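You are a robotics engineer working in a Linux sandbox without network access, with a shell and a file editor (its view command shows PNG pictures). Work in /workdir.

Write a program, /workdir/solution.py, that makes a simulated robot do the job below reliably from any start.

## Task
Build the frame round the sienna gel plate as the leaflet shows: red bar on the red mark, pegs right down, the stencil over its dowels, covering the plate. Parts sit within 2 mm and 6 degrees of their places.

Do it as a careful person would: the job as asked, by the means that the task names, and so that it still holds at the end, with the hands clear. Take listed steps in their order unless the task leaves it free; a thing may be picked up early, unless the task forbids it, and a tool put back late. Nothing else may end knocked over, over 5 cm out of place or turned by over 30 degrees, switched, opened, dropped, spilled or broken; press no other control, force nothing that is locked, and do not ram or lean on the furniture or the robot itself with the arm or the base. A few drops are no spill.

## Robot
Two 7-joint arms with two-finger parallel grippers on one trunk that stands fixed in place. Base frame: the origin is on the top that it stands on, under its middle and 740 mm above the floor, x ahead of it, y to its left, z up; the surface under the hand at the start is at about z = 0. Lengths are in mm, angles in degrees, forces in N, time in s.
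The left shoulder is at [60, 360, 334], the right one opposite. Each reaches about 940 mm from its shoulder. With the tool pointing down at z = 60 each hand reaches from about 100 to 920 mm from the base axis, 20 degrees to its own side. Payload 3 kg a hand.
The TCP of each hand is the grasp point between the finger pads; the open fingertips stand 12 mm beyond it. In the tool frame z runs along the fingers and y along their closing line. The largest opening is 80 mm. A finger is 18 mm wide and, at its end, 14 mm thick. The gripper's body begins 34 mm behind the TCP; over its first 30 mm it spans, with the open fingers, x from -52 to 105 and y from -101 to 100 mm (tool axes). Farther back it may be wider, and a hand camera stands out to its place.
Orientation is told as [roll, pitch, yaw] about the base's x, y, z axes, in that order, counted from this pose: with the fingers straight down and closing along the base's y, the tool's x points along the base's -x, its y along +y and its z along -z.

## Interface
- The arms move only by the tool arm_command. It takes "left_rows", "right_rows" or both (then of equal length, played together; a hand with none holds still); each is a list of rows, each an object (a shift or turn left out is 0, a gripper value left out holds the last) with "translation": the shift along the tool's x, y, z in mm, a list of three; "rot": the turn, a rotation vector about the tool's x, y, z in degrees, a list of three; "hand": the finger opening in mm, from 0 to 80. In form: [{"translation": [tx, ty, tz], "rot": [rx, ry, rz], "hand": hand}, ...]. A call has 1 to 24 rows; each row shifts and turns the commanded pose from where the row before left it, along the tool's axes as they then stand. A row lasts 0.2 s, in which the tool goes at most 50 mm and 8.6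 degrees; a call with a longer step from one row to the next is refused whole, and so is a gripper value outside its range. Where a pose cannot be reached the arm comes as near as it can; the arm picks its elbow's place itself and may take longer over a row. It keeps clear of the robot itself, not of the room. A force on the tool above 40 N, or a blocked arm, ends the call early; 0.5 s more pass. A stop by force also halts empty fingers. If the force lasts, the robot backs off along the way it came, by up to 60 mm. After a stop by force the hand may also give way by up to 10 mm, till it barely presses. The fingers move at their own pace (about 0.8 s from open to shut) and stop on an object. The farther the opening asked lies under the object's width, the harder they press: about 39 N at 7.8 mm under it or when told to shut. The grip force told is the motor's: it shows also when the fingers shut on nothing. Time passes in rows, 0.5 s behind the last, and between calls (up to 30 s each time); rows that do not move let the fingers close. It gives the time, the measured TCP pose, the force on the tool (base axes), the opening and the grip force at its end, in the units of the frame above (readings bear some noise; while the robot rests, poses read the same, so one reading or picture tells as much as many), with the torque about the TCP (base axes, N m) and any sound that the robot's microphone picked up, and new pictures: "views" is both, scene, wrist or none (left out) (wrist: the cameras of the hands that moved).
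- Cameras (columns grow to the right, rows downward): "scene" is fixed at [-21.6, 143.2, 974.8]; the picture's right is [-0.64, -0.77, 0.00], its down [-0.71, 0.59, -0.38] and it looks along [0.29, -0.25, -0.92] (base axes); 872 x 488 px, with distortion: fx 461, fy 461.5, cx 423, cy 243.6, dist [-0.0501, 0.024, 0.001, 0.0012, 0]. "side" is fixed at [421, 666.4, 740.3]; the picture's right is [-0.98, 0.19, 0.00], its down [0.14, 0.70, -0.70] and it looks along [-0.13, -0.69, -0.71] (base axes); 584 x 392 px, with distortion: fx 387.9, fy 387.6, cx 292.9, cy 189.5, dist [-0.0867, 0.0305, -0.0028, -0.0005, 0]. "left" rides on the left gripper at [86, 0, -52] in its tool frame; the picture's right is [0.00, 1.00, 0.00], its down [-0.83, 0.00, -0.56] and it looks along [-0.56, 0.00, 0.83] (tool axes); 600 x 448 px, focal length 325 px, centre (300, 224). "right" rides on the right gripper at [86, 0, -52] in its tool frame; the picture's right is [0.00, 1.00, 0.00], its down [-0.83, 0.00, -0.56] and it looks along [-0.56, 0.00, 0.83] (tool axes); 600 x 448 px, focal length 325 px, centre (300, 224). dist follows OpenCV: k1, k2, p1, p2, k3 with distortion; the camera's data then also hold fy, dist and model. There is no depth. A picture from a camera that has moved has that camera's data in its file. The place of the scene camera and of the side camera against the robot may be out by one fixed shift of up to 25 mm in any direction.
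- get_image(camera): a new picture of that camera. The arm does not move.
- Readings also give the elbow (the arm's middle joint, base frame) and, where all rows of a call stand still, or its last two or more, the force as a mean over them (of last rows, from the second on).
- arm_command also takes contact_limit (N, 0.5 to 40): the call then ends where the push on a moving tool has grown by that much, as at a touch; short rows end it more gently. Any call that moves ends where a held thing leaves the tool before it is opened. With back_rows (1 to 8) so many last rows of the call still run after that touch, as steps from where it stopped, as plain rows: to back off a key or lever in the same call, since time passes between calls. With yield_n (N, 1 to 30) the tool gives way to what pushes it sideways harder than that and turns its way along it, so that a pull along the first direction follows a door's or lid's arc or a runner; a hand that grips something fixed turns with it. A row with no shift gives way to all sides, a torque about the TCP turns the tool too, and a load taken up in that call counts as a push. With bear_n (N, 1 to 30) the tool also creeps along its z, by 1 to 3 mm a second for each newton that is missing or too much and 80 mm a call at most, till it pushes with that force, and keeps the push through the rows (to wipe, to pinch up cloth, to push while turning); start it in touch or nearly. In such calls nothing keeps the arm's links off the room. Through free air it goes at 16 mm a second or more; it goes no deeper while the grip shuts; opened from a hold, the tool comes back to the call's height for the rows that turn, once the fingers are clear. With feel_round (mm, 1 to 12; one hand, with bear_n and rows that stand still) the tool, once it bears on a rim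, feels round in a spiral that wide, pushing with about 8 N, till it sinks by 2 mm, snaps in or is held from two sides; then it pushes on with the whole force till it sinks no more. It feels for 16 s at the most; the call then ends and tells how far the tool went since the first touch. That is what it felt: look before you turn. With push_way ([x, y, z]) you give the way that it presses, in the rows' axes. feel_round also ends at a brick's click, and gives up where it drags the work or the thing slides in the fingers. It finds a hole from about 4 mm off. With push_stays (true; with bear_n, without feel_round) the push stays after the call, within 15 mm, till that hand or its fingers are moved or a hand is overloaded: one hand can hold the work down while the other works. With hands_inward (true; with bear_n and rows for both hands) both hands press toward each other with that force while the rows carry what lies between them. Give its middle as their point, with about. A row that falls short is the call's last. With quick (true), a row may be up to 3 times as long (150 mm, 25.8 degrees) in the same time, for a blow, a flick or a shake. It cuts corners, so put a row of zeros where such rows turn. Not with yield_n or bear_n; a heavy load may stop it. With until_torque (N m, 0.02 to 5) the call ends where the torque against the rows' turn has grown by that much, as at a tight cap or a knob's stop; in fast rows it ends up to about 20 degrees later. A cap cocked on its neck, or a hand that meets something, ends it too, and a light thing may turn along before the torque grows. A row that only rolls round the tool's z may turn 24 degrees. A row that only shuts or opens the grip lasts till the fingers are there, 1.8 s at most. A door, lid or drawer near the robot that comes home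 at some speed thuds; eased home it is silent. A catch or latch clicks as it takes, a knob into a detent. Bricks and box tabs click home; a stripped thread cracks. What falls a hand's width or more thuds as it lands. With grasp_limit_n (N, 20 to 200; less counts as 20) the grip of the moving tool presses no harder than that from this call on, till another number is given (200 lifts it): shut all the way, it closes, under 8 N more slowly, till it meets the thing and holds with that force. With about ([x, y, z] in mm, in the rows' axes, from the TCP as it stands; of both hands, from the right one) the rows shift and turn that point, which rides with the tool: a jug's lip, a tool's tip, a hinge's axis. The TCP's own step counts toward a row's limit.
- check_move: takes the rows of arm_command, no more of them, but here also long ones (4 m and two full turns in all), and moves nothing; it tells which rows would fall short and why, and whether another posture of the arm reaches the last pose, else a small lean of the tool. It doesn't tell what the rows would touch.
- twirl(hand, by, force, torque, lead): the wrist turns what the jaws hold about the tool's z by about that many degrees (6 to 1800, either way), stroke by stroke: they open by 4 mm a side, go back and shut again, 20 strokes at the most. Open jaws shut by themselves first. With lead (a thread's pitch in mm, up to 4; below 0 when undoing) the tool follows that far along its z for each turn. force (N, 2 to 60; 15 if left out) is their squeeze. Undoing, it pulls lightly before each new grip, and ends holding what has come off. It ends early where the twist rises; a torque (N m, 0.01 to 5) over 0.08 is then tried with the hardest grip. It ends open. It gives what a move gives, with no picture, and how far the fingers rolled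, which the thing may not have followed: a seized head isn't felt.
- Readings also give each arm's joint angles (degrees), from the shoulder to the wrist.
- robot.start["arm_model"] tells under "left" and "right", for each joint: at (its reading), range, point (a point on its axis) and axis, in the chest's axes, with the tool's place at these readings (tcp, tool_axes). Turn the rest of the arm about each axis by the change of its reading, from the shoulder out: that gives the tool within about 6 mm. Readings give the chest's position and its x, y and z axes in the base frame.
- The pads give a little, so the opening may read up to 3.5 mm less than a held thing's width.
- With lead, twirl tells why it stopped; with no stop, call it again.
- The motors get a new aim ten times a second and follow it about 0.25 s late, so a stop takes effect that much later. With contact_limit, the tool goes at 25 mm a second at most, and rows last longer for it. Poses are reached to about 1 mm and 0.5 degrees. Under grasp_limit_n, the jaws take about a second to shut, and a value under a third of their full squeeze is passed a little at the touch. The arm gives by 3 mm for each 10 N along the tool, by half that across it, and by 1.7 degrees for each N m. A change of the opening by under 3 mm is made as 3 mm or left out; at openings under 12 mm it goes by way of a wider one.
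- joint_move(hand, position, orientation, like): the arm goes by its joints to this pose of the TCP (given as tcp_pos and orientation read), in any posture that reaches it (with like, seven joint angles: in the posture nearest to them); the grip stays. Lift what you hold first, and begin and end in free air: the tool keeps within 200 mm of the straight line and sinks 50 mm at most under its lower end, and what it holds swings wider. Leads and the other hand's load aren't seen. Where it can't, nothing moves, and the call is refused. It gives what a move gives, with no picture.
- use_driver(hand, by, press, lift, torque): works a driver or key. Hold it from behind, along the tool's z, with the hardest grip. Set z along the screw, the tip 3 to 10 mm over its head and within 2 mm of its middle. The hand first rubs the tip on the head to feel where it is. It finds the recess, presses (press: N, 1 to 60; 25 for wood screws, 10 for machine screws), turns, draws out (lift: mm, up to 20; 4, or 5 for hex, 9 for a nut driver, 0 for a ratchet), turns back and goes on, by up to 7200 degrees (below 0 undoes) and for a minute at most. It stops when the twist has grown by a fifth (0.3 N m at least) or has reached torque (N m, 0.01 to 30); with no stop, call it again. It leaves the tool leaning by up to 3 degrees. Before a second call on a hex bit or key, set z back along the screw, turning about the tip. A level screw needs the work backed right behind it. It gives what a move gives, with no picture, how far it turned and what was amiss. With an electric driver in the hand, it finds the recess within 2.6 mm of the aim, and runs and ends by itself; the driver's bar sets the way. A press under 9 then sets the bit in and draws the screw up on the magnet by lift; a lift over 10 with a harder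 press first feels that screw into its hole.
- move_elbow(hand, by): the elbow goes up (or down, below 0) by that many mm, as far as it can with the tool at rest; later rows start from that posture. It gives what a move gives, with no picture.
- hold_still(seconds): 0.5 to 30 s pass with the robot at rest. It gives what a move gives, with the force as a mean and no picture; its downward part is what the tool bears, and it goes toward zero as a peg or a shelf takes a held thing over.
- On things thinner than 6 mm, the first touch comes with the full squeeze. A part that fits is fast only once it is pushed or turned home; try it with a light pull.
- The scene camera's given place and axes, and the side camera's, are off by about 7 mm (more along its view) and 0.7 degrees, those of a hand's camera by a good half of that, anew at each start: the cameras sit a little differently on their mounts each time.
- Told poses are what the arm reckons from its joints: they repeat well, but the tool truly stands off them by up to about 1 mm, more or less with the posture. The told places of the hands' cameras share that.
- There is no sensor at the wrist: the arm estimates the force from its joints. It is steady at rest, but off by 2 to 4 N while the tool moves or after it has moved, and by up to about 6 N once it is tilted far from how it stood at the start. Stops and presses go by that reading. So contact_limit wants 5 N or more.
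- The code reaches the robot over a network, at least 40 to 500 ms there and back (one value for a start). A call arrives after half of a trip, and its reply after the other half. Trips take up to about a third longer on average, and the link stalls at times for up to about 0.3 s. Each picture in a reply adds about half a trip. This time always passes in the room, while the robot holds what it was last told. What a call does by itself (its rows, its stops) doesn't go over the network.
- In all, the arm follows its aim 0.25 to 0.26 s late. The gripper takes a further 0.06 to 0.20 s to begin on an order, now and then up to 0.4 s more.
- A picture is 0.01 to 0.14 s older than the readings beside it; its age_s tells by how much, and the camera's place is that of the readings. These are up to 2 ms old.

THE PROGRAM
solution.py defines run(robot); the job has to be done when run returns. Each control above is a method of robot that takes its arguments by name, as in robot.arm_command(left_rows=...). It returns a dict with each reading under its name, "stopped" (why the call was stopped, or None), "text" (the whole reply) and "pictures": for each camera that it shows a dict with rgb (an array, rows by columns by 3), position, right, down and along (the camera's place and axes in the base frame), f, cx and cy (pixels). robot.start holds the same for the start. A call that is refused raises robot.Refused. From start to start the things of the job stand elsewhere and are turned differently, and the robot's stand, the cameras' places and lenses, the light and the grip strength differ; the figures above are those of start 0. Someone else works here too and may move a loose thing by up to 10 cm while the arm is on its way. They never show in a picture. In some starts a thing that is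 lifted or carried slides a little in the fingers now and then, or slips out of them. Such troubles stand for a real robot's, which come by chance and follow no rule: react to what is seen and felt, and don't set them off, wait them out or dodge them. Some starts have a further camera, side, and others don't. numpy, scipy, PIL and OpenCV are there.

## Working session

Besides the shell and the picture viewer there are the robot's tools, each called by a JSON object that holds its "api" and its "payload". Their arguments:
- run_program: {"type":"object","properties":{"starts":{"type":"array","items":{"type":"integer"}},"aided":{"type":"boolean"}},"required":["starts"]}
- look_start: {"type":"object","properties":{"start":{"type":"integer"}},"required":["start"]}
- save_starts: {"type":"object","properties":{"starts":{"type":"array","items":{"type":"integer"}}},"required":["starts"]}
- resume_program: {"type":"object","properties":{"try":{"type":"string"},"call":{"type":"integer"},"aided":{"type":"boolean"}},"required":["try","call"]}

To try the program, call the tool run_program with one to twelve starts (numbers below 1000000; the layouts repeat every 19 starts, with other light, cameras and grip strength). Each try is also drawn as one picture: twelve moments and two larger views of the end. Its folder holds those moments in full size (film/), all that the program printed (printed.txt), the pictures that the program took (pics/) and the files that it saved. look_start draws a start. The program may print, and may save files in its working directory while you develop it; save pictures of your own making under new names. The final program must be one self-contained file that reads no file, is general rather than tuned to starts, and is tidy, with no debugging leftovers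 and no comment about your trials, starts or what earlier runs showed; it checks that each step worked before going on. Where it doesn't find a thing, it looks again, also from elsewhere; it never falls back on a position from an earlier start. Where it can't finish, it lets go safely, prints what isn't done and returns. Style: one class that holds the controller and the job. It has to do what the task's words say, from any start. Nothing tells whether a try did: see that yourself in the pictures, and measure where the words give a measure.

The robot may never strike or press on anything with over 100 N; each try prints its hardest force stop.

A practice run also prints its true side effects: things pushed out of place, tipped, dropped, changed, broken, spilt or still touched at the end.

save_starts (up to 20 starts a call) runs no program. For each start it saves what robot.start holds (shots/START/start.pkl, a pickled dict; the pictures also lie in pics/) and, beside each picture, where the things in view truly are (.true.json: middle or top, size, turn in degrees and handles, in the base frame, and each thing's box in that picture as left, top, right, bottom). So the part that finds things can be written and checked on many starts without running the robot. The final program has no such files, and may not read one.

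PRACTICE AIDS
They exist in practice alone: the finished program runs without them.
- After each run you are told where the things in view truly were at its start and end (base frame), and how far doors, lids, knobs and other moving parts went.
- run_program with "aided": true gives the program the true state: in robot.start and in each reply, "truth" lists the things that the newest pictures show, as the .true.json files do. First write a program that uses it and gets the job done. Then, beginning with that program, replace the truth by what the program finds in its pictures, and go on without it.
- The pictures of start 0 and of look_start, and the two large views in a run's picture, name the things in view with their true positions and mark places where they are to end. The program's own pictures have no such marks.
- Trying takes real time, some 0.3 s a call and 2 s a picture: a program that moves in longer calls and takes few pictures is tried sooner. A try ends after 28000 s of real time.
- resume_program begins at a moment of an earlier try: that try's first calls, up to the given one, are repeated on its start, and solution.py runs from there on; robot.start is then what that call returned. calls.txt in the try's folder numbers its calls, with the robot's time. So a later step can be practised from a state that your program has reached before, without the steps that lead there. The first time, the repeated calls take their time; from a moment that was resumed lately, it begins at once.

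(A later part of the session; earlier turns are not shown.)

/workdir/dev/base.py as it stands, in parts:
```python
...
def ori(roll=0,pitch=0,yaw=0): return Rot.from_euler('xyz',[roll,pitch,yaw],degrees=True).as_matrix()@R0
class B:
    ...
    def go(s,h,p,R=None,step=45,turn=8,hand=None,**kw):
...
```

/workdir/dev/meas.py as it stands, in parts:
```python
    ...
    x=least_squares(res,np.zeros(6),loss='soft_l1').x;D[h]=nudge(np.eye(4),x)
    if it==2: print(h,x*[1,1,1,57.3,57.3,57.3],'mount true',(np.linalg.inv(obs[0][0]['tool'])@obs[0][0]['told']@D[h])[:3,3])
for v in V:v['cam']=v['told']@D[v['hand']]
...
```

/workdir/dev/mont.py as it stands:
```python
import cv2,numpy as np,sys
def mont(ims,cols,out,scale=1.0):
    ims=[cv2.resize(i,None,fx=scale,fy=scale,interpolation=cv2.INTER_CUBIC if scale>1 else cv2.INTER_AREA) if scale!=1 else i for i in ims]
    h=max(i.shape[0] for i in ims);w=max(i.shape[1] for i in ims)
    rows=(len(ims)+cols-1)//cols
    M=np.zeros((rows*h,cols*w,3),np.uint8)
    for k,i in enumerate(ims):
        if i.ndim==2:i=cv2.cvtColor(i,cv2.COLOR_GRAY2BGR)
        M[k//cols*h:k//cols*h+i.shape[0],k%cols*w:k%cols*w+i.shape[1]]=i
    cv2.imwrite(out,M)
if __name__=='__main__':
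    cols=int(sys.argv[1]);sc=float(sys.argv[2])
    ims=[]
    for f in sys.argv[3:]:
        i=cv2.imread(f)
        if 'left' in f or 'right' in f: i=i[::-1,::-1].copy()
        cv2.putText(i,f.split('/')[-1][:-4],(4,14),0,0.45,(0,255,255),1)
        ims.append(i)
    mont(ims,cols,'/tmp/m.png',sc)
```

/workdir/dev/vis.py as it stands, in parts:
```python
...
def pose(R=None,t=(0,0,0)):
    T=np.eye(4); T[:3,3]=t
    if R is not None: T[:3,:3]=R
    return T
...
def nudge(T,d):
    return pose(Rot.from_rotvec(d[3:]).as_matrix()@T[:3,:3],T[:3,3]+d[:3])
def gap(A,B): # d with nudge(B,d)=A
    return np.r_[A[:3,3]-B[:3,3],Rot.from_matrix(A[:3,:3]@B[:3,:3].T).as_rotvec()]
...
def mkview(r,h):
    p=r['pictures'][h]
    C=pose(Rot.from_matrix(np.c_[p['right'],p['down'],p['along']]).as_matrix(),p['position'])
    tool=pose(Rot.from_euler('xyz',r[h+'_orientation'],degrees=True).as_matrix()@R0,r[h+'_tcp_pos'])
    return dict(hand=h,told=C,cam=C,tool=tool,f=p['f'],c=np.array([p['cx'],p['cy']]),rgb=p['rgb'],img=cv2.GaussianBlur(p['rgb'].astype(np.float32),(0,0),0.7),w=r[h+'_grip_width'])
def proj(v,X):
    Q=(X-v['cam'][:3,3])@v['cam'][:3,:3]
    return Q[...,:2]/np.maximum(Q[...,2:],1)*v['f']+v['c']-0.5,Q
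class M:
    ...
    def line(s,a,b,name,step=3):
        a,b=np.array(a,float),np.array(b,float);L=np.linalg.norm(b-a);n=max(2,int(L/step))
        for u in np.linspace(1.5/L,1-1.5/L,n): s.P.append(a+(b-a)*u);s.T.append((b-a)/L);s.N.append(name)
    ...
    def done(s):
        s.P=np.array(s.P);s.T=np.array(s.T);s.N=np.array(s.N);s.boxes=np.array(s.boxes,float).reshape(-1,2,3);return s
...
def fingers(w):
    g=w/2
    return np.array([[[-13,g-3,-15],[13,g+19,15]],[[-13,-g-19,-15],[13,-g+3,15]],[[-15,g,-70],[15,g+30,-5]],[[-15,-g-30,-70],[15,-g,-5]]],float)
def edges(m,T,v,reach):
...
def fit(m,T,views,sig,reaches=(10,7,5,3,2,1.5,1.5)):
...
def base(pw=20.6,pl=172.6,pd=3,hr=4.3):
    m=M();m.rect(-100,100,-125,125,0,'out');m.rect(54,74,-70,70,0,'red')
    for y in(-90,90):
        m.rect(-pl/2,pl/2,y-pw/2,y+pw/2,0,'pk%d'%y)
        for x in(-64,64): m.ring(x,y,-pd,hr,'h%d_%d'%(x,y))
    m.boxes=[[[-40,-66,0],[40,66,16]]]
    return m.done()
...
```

{"api": "run_program", "payload": {"starts": [10], "aided": true}}

```text
start 10: the program ran to its end; ended at 69 s after 188 calls; force stops 0; side effects: none; picture: runs/007_start10/film.png
truly, at the start (base frame, mm): dark side bar middle [367.0, 210.0, 22.0], turned 93.0 degrees; dark side bar middle [385.0, -167.0, 22.0], turned -92.0 degrees; pale front bar middle [385.0, -227.0, 20.0], turned 1.0 degrees; red back bar middle [419.0, -301.0, 20.0], turned -171.0 degrees; yellow peg middle [245.0, -167.0, 30.0], turned -90.0 degrees; yellow peg middle [245.0, -217.0, 30.0], turned -90.0 degrees; yellow peg middle [245.0, -267.0, 30.0], turned -90.0 degrees; yellow peg middle [245.0, -317.0, 30.0], turned -90.0 degrees; register dowel middle [171.0, 174.0, 18.0], turned 99.0 degrees; register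 dowel middle [167.0, 273.0, 18.0], turned 1.0 degrees; framed pebble stencil middle [408.0, 346.0, 27.0], turned -11.0 degrees; frame leaflet middle [620.0, 8.0, 133.0], turned -90.0 degrees; frame project board middle [355.0, 8.0, 16.0], turned -90.0 degrees; gel plate base middle [320.0, 8.0, 26.0], turned -90.0 degrees
truly, at the end (base frame, mm): dark side bar middle [367.0, 210.0, 22.0], turned 93.0 degrees; dark side bar middle [385.0, -167.0, 22.0], turned -92.0 degrees; pale front bar middle [385.0, -227.0, 20.0], turned 1.0 degrees; red back bar middle [419.0, -301.0, 20.0], turned -171.0 degrees; yellow peg middle [245.0, -167.0, 30.0], turned -90.0 degrees; yellow peg middle [245.0, -217.0, 30.0], turned -90.0 degrees; yellow peg middle [245.0, -267.0, 30.0], turned -90.0 degrees; yellow peg middle [245.0, -317.0, 30.0], turned -90.0 degrees; register dowel middle [171.0, 174.0, 18.0], turned 99.0 degrees; register dowel middle [167.0, 273.0, 18.0], turned 1.0 degrees; framed pebble stencil middle [408.0, 346.0, 27.0], turned -11.0 degrees; gel plate base middle [320.0, 8.0, 26.0], turned -90.0 degrees; frame project board middle [355.0, 8.0, 16.0], turned -90.0 degrees; frame leaflet middle [620.0, 8.0, 133.0], turned -90.0 degrees; spotted cloth middle [332.0, 521.0, 15.0], its own corners [[468.0, 591.0, 1.0], [253.0, 601.0, 1.0], [205.0, 443.0, 1.0], [448.0, 453.0, 2.0]], 38% lying open
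3] [0.0, -0.1, 30.3] [0.5, 2.1, 1.6] [-13.9, -25.9, -16.1, 149.1, -8.4, 56.1, 6.5] 11.0
[167, 273, 33] -30 50:23B64 90:23B16 130:ok 170:ok 210:23B48
[167, 273, 33] -20 50:23B63 90:23B23 130:3B60 170:3B60 210:23O50
[167, 273, 33] -10 50:23B62 90:23B30 130:3B69 170:3B69 210:23B54
[167, 273, 33] 0 50:23B60 90:23B38 130:23O28 170:23O26 210:23B59
[167, 273, 33] 20 -30:23O10 -70:23O49 250:23B49 210:23O69 10:23B29
[167, 273, 33] 35 -30:3B25 -70:3B25 250:23B44 210:23B78 10:23B16
[187, 294, 33] -30 50:23B69 90:23O28 130:ok 170:ok 210:23B33
[187, 294, 33] -20 50:23B67 90:23B35 130:ok 170:ok 210:23O41
[187, 294, 33] -10 50:23B63 90:23B40 130:3B67 170:3B67 210:23O50
[187, 294, 33] 0 50:23B61 90:23O49 130:23B21 170:23B21 210:23B54
[187, 294, 33] 20 -30:23O10 -70:23O60 250:23B54 210:23O68 10:3B41
[187, 294, 33] 35 -30:3B25 -70:23B9 250:23B51 210:23B78 10:3B25
[186, 268, 13] -30 50:23B55 90:3B65 130:ok 170:ok 210:23B30
[186, 268, 13] -20 50:23B55 90:23B12 130:ok 170:ok 210:23B39
[186, 268, 13] -10 50:23B55 90:23B19 130:ok 170:ok 210:23B45
[186, 268, 13] 0 50:23B55 90:23B28 130:23B4 170:23B4 210:23B51
[186, 268, 13] 20 -30:23O12 -70:23O22 250:23B43 210:23B60 10:3B41
[186, 268, 13] 35 -30:ok -70:ok 250:23B33 210:23B66 10:ok
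left -> [150 730 330] [150.6, 731.1, 330.8] [0.2, 0.0, 75.1] [1.1, 0.4, 1.7] [-42.2, -34.2, -31.2, 147.3, -19.0, 64.2, 14.8] 41.2
[167, 273, 33] -30 50:23B64 90:23B16 130:ok 170:ok 210:23O60
[167, 273, 33] -20 50:23B63 90:23B23 130:3B60 170:3B60 210:23B50
[167, 273, 33] -10 50:23B62 90:23O30 130:23O16 170:23O28 210:23O55
[167, 273, 33] 0 50:23B62 90:23O58 130:23O58 170:23O58 210:23O59
[167, 273, 33] 20 -30:23O9 -70:23O28 250:23B49 210:23O69 10:23B30
[167, 273, 33] 35 -30:3B25 -70:3B25 250:23B44 210:23B78 10:23B20
[187, 294, 33] -30 50:23B69 90:23B28 130:ok 170:ok 210:23B41
[187, 294, 33] -20 50:23B67 90:23B33 130:ok 170:ok 210:23B40
[187, 294, 33] -10 50:23B63 90:23B40 130:23O8 170:3B67 210:23B51
[187, 294, 33] 0 50:23B61 90:23O50 130:23O50 170:23O50 210:23B54
[187, 294, 33] 20 -30:23O10 -70:23O59 250:23B54 210:23O79 10:23O10
[187, 294, 33] 35 -30:3B25 -70:23B9 250:23B51 210:23B78 10:3B25
[186, 268, 13] -30 50:23B55 90:3B64 130:ok 170:ok 210:23O39
[186, 268, 13] -20 50:23B55 90:23B10 130:ok 170:ok 210:23O52
[186, 268, 13] -10 50:23B55 90:23B19 130:ok 170:ok 210:23B45
[186, 268, 13] 0 50:23B55 90:23O36 130:23O36 170:23O36 210:23B51
[186, 268, 13] 20 -30:3B61 -70:23O9 250:23B43 210:23O60 10:3B41
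[186, 268, 13] 35 -30:3B42 -70:ok 250:23B33 210:23B66 10:ok
```

```bash
cd /workdir
cat dev/base.py > solution.py; cat >> solution.py <<'E'
def Y(yaw,pitch,roll=0): return Rot.from_euler('z',yaw,degrees=True).as_matrix()@ori(roll,pitch,0)
def look(b,h,tag,hand=None):
    rows=[{},{},{},{}]
    if hand is not None: rows=[{'hand':hand}]+rows*2
    r=b.r.arm_command(**{h+'_rows':rows},views='wrist'); b.last=r; b.log.append((tag,r))
def run(robot):
    b=B(robot); by=-142
    b.go('right',[430,-500,300])
    b.go('left',[560,270,200],Y(0,0),hand=20)
    for yaw,pi,ro,z in ((0,0,0,25),(-90,-25,0,35),(-90,-35,0,50),(-90,-50,0,75),(-90,40,0,30),(-90,55,0,40),(-90,70,0,55),(0,0,30,35)):
        b.go('left',[590,250,130],Y(yaw,pi,ro)); b.go('left',[590,250,z+5],step=25)
        r=b.go('left',[590,250,z-32],step=2,contact_limit=6); print('PROBE',yaw,pi,ro,r['left_tcp_pos'],r['left_orientation'],r['left_force'],r['left_wrist_torque'])
        b.go('left',[590,250,130])
    b.go('left',[450,100,250],Y(0,0),hand=80)
    for h,s in (('left',1),('right',-1)):
        for yaw,pi,d in ((0,34,250),(0,10,220),(-45*s,30,230),(-90*s,30,200),(-90*s,5,240),(-135*s,25,230),(30*s,30,220),(-20*s,34,320)):
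            R=Y(yaw,pi); cam=np.array([330,by,24])-R@np.array([-.56,0,.83])*d
            b.go(h,cam-R@np.array([86,0,-52.]),R); look(b,h,'cal')
        for w in (40,20,0,80): look(b,h,'w',w)
        b.go(h,[400,540*s,300],Y(30*s,0))
    pickle.dump(b.log,open('log.pkl','wb'))
E
```

```text
(no output)
```

{"api": "run_program", "payload": {"starts": [16], "aided": true}}

```text
start 16: the program ran to its end; ended at 178 s after 77 calls; force stops 1, the hardest at 40 N; side effects: none; picture: runs/008_start16/film.png
truly, at the start (base frame, mm): dark side bar middle [385.0, 33.0, 22.0], turned -88.0 degrees; dark side bar middle [385.0, -317.0, 22.0], turned -92.0 degrees; pale front bar middle [385.0, -377.0, 20.0], turned 1.0 degrees; red back bar middle [385.0, -437.0, 20.0], turned -1.0 degrees; yellow peg middle [245.0, -317.0, 30.0], turned -90.0 degrees; yellow peg middle [245.0, -367.0, 30.0], turned -90.0 degrees; yellow peg middle [245.0, -417.0, 30.0], turned -90.0 degrees; yellow peg middle [245.0, -467.0, 30.0], turned -90.0 degrees; register dowel middle [154.0, 22.0, 18.0], turned 72.0 degrees; register dowel middle [279.0, 143.0, 30.0], turned 37.0 degrees; framed pebble stencil middle [438.0, 151.0, 19.0], turned 8.0 degrees; frame leaflet middle [620.0, -142.0, 133.0], turned -90.0 degrees; frame project board middle [355.0, -142.0, 16.0], turned -90.0 degrees; gel plate base middle [320.0, -142.0, 26.0], turned -90.0 degrees; teal t-shirt middle [329.0, -646.0, 32.0], its own corners (two of the hem, then the upper outer ends) [[242.0, -653.0, 2.0], [314.0, -641.0, 1.0], [374.0, -744.0, 1.0], [270.0, -570.0, 1.0]], the middle of its top edge [416.0, -669.0, 2.0], 21% lying open
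truly, at the end (base frame, mm): dark side bar middle [385.0, 33.0, 22.0], turned -88.0 degrees; dark side bar middle [385.0, -317.0, 22.0], turned -92.0 degrees; pale front bar middle [385.0, -377.0, 20.0], turned 1.0 degrees; red back bar middle [385.0, -437.0, 20.0], turned -1.0 degrees; yellow peg middle [245.0, -317.0, 30.0], turned -90.0 degrees; yellow peg middle [245.0, -367.0, 30.0], turned -90.0 degrees; yellow peg middle [245.0, -417.0, 30.0], turned -90.0 degrees; yellow peg middle [245.0, -467.0, 30.0], turned -90.0 degrees; register dowel middle [154.0, 22.0, 18.0], turned 72.0 degrees; register dowel middle [279.0, 143.0, 30.0], turned 37.0 degrees; framed pebble stencil middle [438.0, 151.0, 19.0], turned 8.0 degrees; teal t-shirt middle [329.0, -646.0, 32.0], its own corners (two of the hem, then the upper outer ends) [[242.0, -653.0, 2.0], [314.0, -641.0, 1.0], [374.0, -744.0, 1.0], [270.0, -570.0, 1.0]], the middle of its top edge [416.0, -669.0, 2.0], 21% lying open; spotted cloth middle [332.0, 371.0, 15.0], its own corners [[468.0, 441.0, 1.0], [253.0, 451.0, 1.0], [205.0, 293.0, 1.0], [448.0, 303.0, 2.0]], 38% lying open
 -142.   183.1] [371.8, -142.3, 184.5] [-0.1, 34.1, -0.1] [1.5, -0.8, -0.2] [10.0, 40.3, 48.3, 99.7, -1.2, 71.7, 56.5] 77.4
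left -> [ 316.  -142.   159.1] [315.7, -142.3, 159.4] [0.0, 10.1, 0.2] [1.6, 0.0, 2.2] [17.4, 25.9, 45.0, 120.1, -12.7, 46.9, 69.6] 81.5
left -> [ 352.9 -164.9  165.7] [353.5, -164.9, 165.4] [0.1, 30.1, -45.1] [-1.3, 2.0, -2.1] [24.7, 48.4, 45.8, 84.8, -21.3, 88.7, 29.0] 85.6
left -> [ 330.  -176.5  135.7] [330.5, -176.0, 136.1] [0.1, 30.0, -90.1] [-2.4, 1.2, 2.2] [31.6, 50.6, 47.3, 86.6, -41.3, 90.9, -1.2] 89.4
left -> [ 330.  -106.6  174.9] [329.4, -106.6, 174.4] [0.1, 4.8, -89.9] [-2.3, -2.3, 1.5] [-2.1, 29.9, 65.0, 123.8, -37.3, 53.7, -3.7] 93.0
left -> [ 315.9 -156.1  168. ] [316.1, -155.7, 168.7] [-0.2, 25.0, -135.3] [-1.4, -0.2, 0.6] [19.9, 37.6, 57.1, 109.5, -55.0, 75.2, -32.7] 97.0
left -> [ 358.7 -125.5  155.7] [358.9, -125.5, 154.7] [-0.1, 30.0, 30.1] [0.4, -1.4, 0.4] [5.3, 30.5, 48.3, 120.3, 10.6, 43.9, 72.6] 103.8
left -> [ 369.6 -156.4  253.2] [369.5, -156.6, 253.7] [0.3, 34.0, -19.9] [-0.5, 0.9, -0.4] [17.0, 42.1, 49.2, 83.9, -7.5, 92.2, 46.3] 107.7
left -> [400 540 300] [401.8, 539.6, 297.1] [-0.1, 0.4, 30.0] [-1.5, -1.5, 0.2] [-42.9, -26.7, 14.8, 150.3, 8.1, 56.3, -4.2] 126.8
right -> [ 372.2 -142.   183.1] [372.3, -142.0, 183.2] [-0.2, 34.0, -0.1] [-0.2, -0.1, -1.1] [3.9, 3.1, 24.1, 137.7, 14.9, 70.7, 19.5] 130.1
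right -> [ 316.  -142.   159.1] [316.2, -141.8, 159.2] [0.0, 10.0, -0.2] [0.4, 0.1, -0.8] [10.6, -15.1, 30.2, 161.3, 21.1, 41.7, 22.5] 134.2
right -> [ 352.9 -119.1  165.7] [352.6, -119.3, 165.7] [0.3, 29.9, 45.4] [-1.4, -0.8, 0.1] [9.9, 5.0, 30.4, 138.1, -4.8, 67.6, -1.4] 138.2
right -> [ 330.  -107.5  135.7] [329.4, -107.4, 135.9] [-0.3, 30.2, 90.2] [-1.4, -0.8, 0.3] [15.5, 4.7, 35.0, 145.3, -25.7, 57.9, -20.3] 141.9
right -> [ 330.  -177.4  174.9] [330.2, -178.0, 174.6] [-0.1, 4.8, 89.8] [-0.8, 0.2, -0.3] [16.3, -22.0, 22.0, 166.9, 7.1, 36.7, -59.0] 145.5
right -> [ 315.9 -127.9  168. ] [315.3, -127.0, 167.5] [0.4, 25.1, 135.1] [-0.3, 0.3, 0.6] [14.7, -17.7, 37.9, 163.4, -24.4, 36.4, -63.6] 149.4
right -> [ 358.7 -158.5  155.7] [358.2, -158.3, 156.2] [0.1, 30.0, -30.4] [0.0, -0.2, -0.2] [-2.4, -3.5, 27.1, 150.9, 32.0, 55.1, 31.0] 156.2
right -> [ 369.6 -127.6  253.2] [369.7, -127.2, 254.1] [-0.1, 34.0, 20.3] [-0.3, -0.8, -1.3] [2.5, -1.4, 30.6, 130.2, 7.8, 84.5, 9.6] 160.1
right -> [ 400 -540  300] [398.3, -540.1, 298.7] [0.3, -0.1, -29.9] [-0.3, 1.7, 0.4] [-30.5, -26.8, 2.2, 151.1, 1.6, 55.6, 0.5] 177.8
```

```bash
cd /workdir; grep -B2 PROBE runs/008_start16/printed.txt | grep -v "^left\|^--" | cut -c1-130; cat > dev/meas4.py <<'E'
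import sys;sys.path.insert(0,'dev')
from vis import *
from mont import mont
from scipy.optimize import least_squares
np.set_printoptions(precision=2,suppress=True,linewidth=150)
V=[]
for tag,r in pickle.load(open('runs/008_start16/log.pkl','rb')):
    for h in r['pictures']: V.append(mkview(r,h));V[-1]['tag']=tag
B=base(20.8,172.8,3,4.1);T0=pose(t=(320,-142,24))
D={h:np.eye(4) for h in('left','right')};TB={h:T0 for h in D}
for it in range(3):
  for h in D:
    obs=[]
    for i,v in enumerate(V):
        if v['hand']!=h or v['tag']!='cal': continue
        v['cam']=v['told']@D[h]
        T,H,q=fit(B,TB[h],[v],[5,5,5,1,1,1],(14,10,7,5,3,2,1.5,1.5) if it==0 else (4,3,2,1.5,1.5))
        if it==2: print(h,i,'q%.2f'%q,gap(T,TB[h])*[1,1,1,57.3,57.3,57.3])
        if q>.7: obs.append((v,np.linalg.inv(v['cam'])@T,np.linalg.cholesky(np.linalg.inv(np.linalg.inv(H+1e-3*np.eye(6))+np.diag([.4,.4,.4,.001,.001,.001])**2))))
    def res(x):
        Dh=nudge(np.eye(4),x[:6])
        return np.hstack([L.T@gap(v['told']@Dh@Tc,nudge(T0,x[6:])) for v,Tc,L in obs]+[x[:6]/[4,4,4,.008,.008,.008],x[6:]/[2,2,1,.002,.002,.003]])
    x=least_squares(res,np.zeros(12),loss='soft_l1').x;D[h]=nudge(np.eye(4),x[:6]);TB[h]=nudge(T0,x[6:])
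    if it==2: print(h,x[:6]*[1,1,1,57.3,57.3,57.3],x[6:]*[1,1,1,57.3,57.3,57.3],'mount true',(np.linalg.inv(obs[0][0]['tool'])@obs[0][0]['told']@D[h])[:3,3])
for v in V:v['cam']=v['told']@D[v['hand']]
pickle.dump(V,open('/tmp/V8.pkl','wb'))
# finger on the plane x=9: picture axes y (right) z (down), 10 px per mm
ims=[]
for i in (7,8,19,20):
    v=V[i];y,z=np.meshgrid(np.arange(-5,30,.08)+v['w']/2,np.arange(-25,18,.08))
    X=np.stack([np.full_like(y,9),y,z],-1)@v['tool'][:3,:3].T+v['tool'][:3,3]
    uv=proj(v,X)[0].astype(np.float32);im=cv2.remap(v['rgb'][...,::-1].copy(),uv[...,0],uv[...,1],cv2.INTER_CUBIC)
    im=np.clip((im/255.)**.6*270,0,255).astype(np.uint8)
    for a in range(-5,30,5): cv2.line(im,(int((a+5)/.08),0),(int((a+5)/.08),8),(0,255,255));cv2.putText(im,str(a),(int((a+5)/.08),20),0,.4,(0,255,255))
    for a in range(-25,18,5): cv2.line(im,(0,int((a+25)/.08)),(8,int((a+25)/.08)),(0,255,255));cv2.putText(im,str(a),(10,int((a+25)/.08)+4),0,.4,(0,255,255))
    ims.append(im)
mont(ims,4,'/tmp/m.png')
E
python3 dev/meas4.py
```

```text
STOP stopped in row 11 (left hand): the force on the tool passed its limit at 40 N (the readings are from after the stop); the com
PROBE 0 0 0 [589.7, 249.5, 12.3] [0.0, 0.2, -0.1] [0.1, 1.7, 1.2] [-0.12, -0.04, 0.2]
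STOP stopped in row 16 (left hand): the force on the tool changed by as much as was asked; the commanded pose now lies on the row'
PROBE -90 -25 0 [590.1, 249.9, 15.0] [0.0, -24.9, -89.9] [2.1, -1.7, 1.2] [0.2, 0.38, 0.21]
PROBE -90 -35 0 [589.6, 250.1, 18.1] [-0.3, -35.0, -89.9] [1.5, -0.1, 1.3] [-0.06, 0.15, 0.2]
PROBE -90 -50 0 [590.2, 249.3, 42.8] [0.0, -50.3, -90.0] [1.8, -1.2, 1.4] [0.15, 0.17, 0.04]
STOP stopped in row 12 (left hand): the force on the tool changed by as much as was asked; the commanded pose now lies on the row'
PROBE -90 40 0 [590.2, 250.4, 15.4] [-0.1, 39.9, -90.1] [-4.0, -0.2, -0.1] [-0.26, -0.36, -0.35]
STOP stopped in row 10 (left hand): the arm was blocked; the commanded pose is now the measured one
PROBE -90 55 0 [589.2, 250.1, 27.7] [0.2, 55.0, -90.0] [-3.9, 2.0, -0.2] [-0.47, -0.11, -0.52]
STOP stopped in row 13 (left hand): the arm was blocked (hand on something outside); the commanded pose is now the measured one
PROBE -90 70 0 [573.2, 250.5, 74.2] [0.2, 70.0, -89.9] [-2.8, 0.6, -1.1] [-0.07, -0.21, -0.66]
STOP stopped in row 11 (left hand): the force on the tool changed by as much as was asked; the commanded pose now lies on the row'
PROBE 0 0 30 [590.2, 249.4, 23.2] [30.1, -0.1, -0.1] [-2.9, 0.5, 3.8] [-0.42, -0.26, -0.08]
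left 0 q0.93 [-0.11 -0.12 -0.01  0.02  0.01  0.01]
left 1 q0.93 [-0.08 -0.15 -0.2  -0.   -0.04 -0.04]
left 2 q0.94 [-0.01  0.09  0.04 -0.03  0.01  0.01]
left 3 q0.93 [ 0.01 -0.18 -0.15  0.    0.    0.  ]
left 4 q0.98 [ 0.12 -0.02 -0.13  0.03  0.01  0.  ]
left 5 q0.93 [-0.12  0.09  0.12 -0.04  0.02  0.  ]
left 6 q0.93 [ 0.13  0.04 -0.05  0.02  0.02 -0.  ]
left 7 q0.93 [ 0.1   0.24  0.48 -0.02  0.06  0.01]
left [ 1.62  0.73 -5.66  0.07 -0.01 -0.  ] [-0.13 -1.3  -0.39  0.03  0.04 -0.02] mount true [ 88.56   0.05 -56.28]
right 12 q0.96 [ 0.06 -0.17 -0.03 -0.    0.03  0.02]
right 13 q0.96 [ 0.09 -0.02 -0.09  0.01 -0.03 -0.01]
right 14 q0.96 [-0.11 -0.07 -0.1   0.01  0.01  0.  ]
right 15 q0.96 [ 0.01 -0.13 -0.06 -0.04 -0.02 -0.01]
right 16 q0.98 [ 0.19 -0.01  0.09 -0.01 -0.   -0.01]
right 17 q0.96 [-0.18  0.1   0.14  0.04  0.03 -0.  ]
right 18 q0.96 [ 0.05  0.03 -0.1   0.01  0.03  0.  ]
right 19 q0.97 [-0.15  0.24  0.27  0.01  0.03  0.01]
right [-1.34 -4.06  2.48 -0.12  0.09  0.03] [-2.03 -0.67  0.51  0.03  0.05 -0.01] mount true [ 90.08  -2.6  -46.71]
```

View /tmp/m.png

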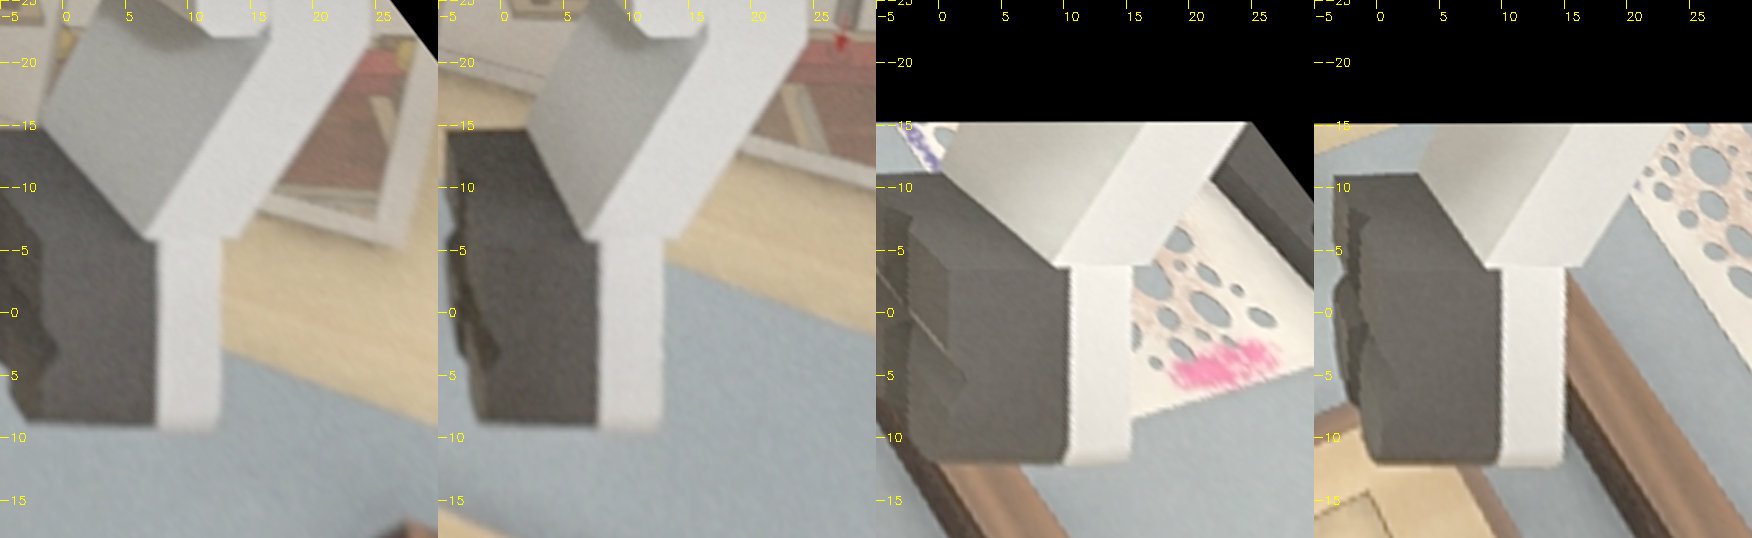

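```bash
cd /workdir
cat > dev/meas5.py <<'E'
import sys,os;sys.path.insert(0,'dev')
import vis
from vis import *
from mont import mont
from collections import defaultdict
np.set_printoptions(precision=2,suppress=True,linewidth=150)
vis.fingers=lambda w:np.zeros((0,2,3))
def fing(w,a=9.0,b=13.9,zt=11):
    m=M();g=w/2
    for s in(1,-1):
        m.line((9,s*(g+0),zt),(9,s*(g+14),zt),'tip',1)
        m.line((9,s*(g+a),-4),(9,s*(g+a),10),'in',1)
        m.line((9,s*(g+b),-4),(9,s*(g+b),10),'out',1)
    return m.done()
V=pickle.load(open('/tmp/V8.pkl','rb'))
for a,b in((9,13.9),(8.7,13.6),(9.3,14.2)):
  for i in (6,7,8,9,10,18,19,20,21,22):
    v=V[i];m=fing(v['w'],a,b);T,H,q=fit(m,v['tool'],[v],[5,5,5,.001,.001,.001],(14,10,7,5,3,2,1.5,1.5))
    e=edges(m,T,v,1.5);r={n:np.median((e['off']/np.abs(e['J'][:,1]+1e-9)*np.sign(e['J'][:,:3]@T[:3,1]*m.P[e['idx'],1]))[m.N[e['idx']]==n]) for n in('in','out')}
    if i in(7,8,9,10,19,20,21,22): print(a,v['hand'],v['w'],'q%.2f'%q,(np.linalg.inv(T)@v['cam'])[:3,3])
out=[]
for s in os.listdir('shots'):
    S=pickle.load(open(f'shots/{s}/start.pkl','rb'))
    for h in('left','right'):
        v=mkview(S,h);m=fing(v['w']);best=None
        for dy in(-6,-3,0,3,6):
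          for dz in(-6,-3,0,3,6):
            T,H,q=fit(m,v['tool']@pose(t=(0,dy,dz)),[v],[5,5,5,.001,.001,.001],(8,5,3,2,1.5));e=edges(m,T,v,1.5);q=np.mean((np.abs(e['off'])<1)*np.minimum(e['g'],40))
            if best is None or q>best[0]:best=(q,T)
        out.append(np.r_[(np.linalg.inv(best[1])@v['cam'])[:3,3],(np.linalg.inv(v['tool'])@v['told'])[:3,3],best[0]])
out=np.array(out);print(np.median(out,0),out.mean(0),out.std(0),out.min(0),out.max(0),sep='\n');print(np.corrcoef(out[:,:6].T)[[0,1,2],[3,4,5]],(out[:,:3]-out[:,3:6]).std(0),(out[:,:3]-out[:,3:6]).mean(0))
E
python3 dev/meas5.py 2>&1 | grep -v Warn
```

```text
9 left 79.9 q0.95 [ 88.54   1.71 -55.45]
9 left 39.8 q0.99 [ 88.06   1.67 -55.06]
9 left 19.8 q0.98 [ 87.39   1.6  -54.53]
9 left 0.0 q0.74 [ 94.49   1.99 -60.47]
9 right 80.1 q0.89 [ 88.03  -1.41 -46.03]
9 right 40.0 q0.98 [ 87.6   -1.45 -45.7 ]
9 right 20.0 q0.98 [ 86.98  -1.39 -45.29]
9 right 0.0 q0.82 [ 92.27  -1.4  -49.11]
8.7 left 79.9 q0.94 [ 88.07   1.7  -55.06]
8.7 left 39.8 q0.99 [ 87.27   1.66 -54.4 ]
8.7 left 19.8 q0.95 [ 86.2    1.58 -53.53]
8.7 left 0.0 q0.88 [ 92.46   1.84 -58.77]
8.7 right 80.1 q0.87 [ 87.56  -1.41 -45.7 ]
8.7 right 40.0 q0.98 [ 86.83  -1.44 -45.15]
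8.7 right 20.0 q0.98 [ 85.88  -1.38 -44.5 ]
8.7 right 0.0 q0.83 [ 90.57  -1.36 -47.88]
9.3 left 79.9 q0.95 [ 89.     1.72 -55.84]
9.3 left 39.8 q1.00 [ 88.83   1.68 -55.7 ]
9.3 left 19.8 q0.98 [ 88.45   1.59 -55.42]
9.3 left 0.0 q0.73 [ 96.53   2.1  -62.18]
9.3 right 80.1 q0.89 [ 88.51  -1.41 -46.36]
9.3 right 40.0 q0.96 [ 88.36  -1.47 -46.26]
9.3 right 20.0 q0.98 [ 88.06  -1.39 -46.06]
9.3 right 0.0 q0.70 [ 93.94  -1.45 -50.31]
[ 86.16   0.38 -49.91  86.65  -0.08 -51.68  29.93]
[ 86.45   0.33 -50.29  86.55  -0.17 -51.76  29.49]
[1.98 2.95 3.26 1.23 1.27 0.46 4.69]
[ 83.08  -5.21 -56.41  84.28  -2.2  -52.7   18.75]
[ 92.01   5.37 -44.56  88.8    2.45 -50.8   38.64]
[ 0.37  0.02 -0.03] [1.91 3.18 3.31] [-0.09  0.49  1.47]
```

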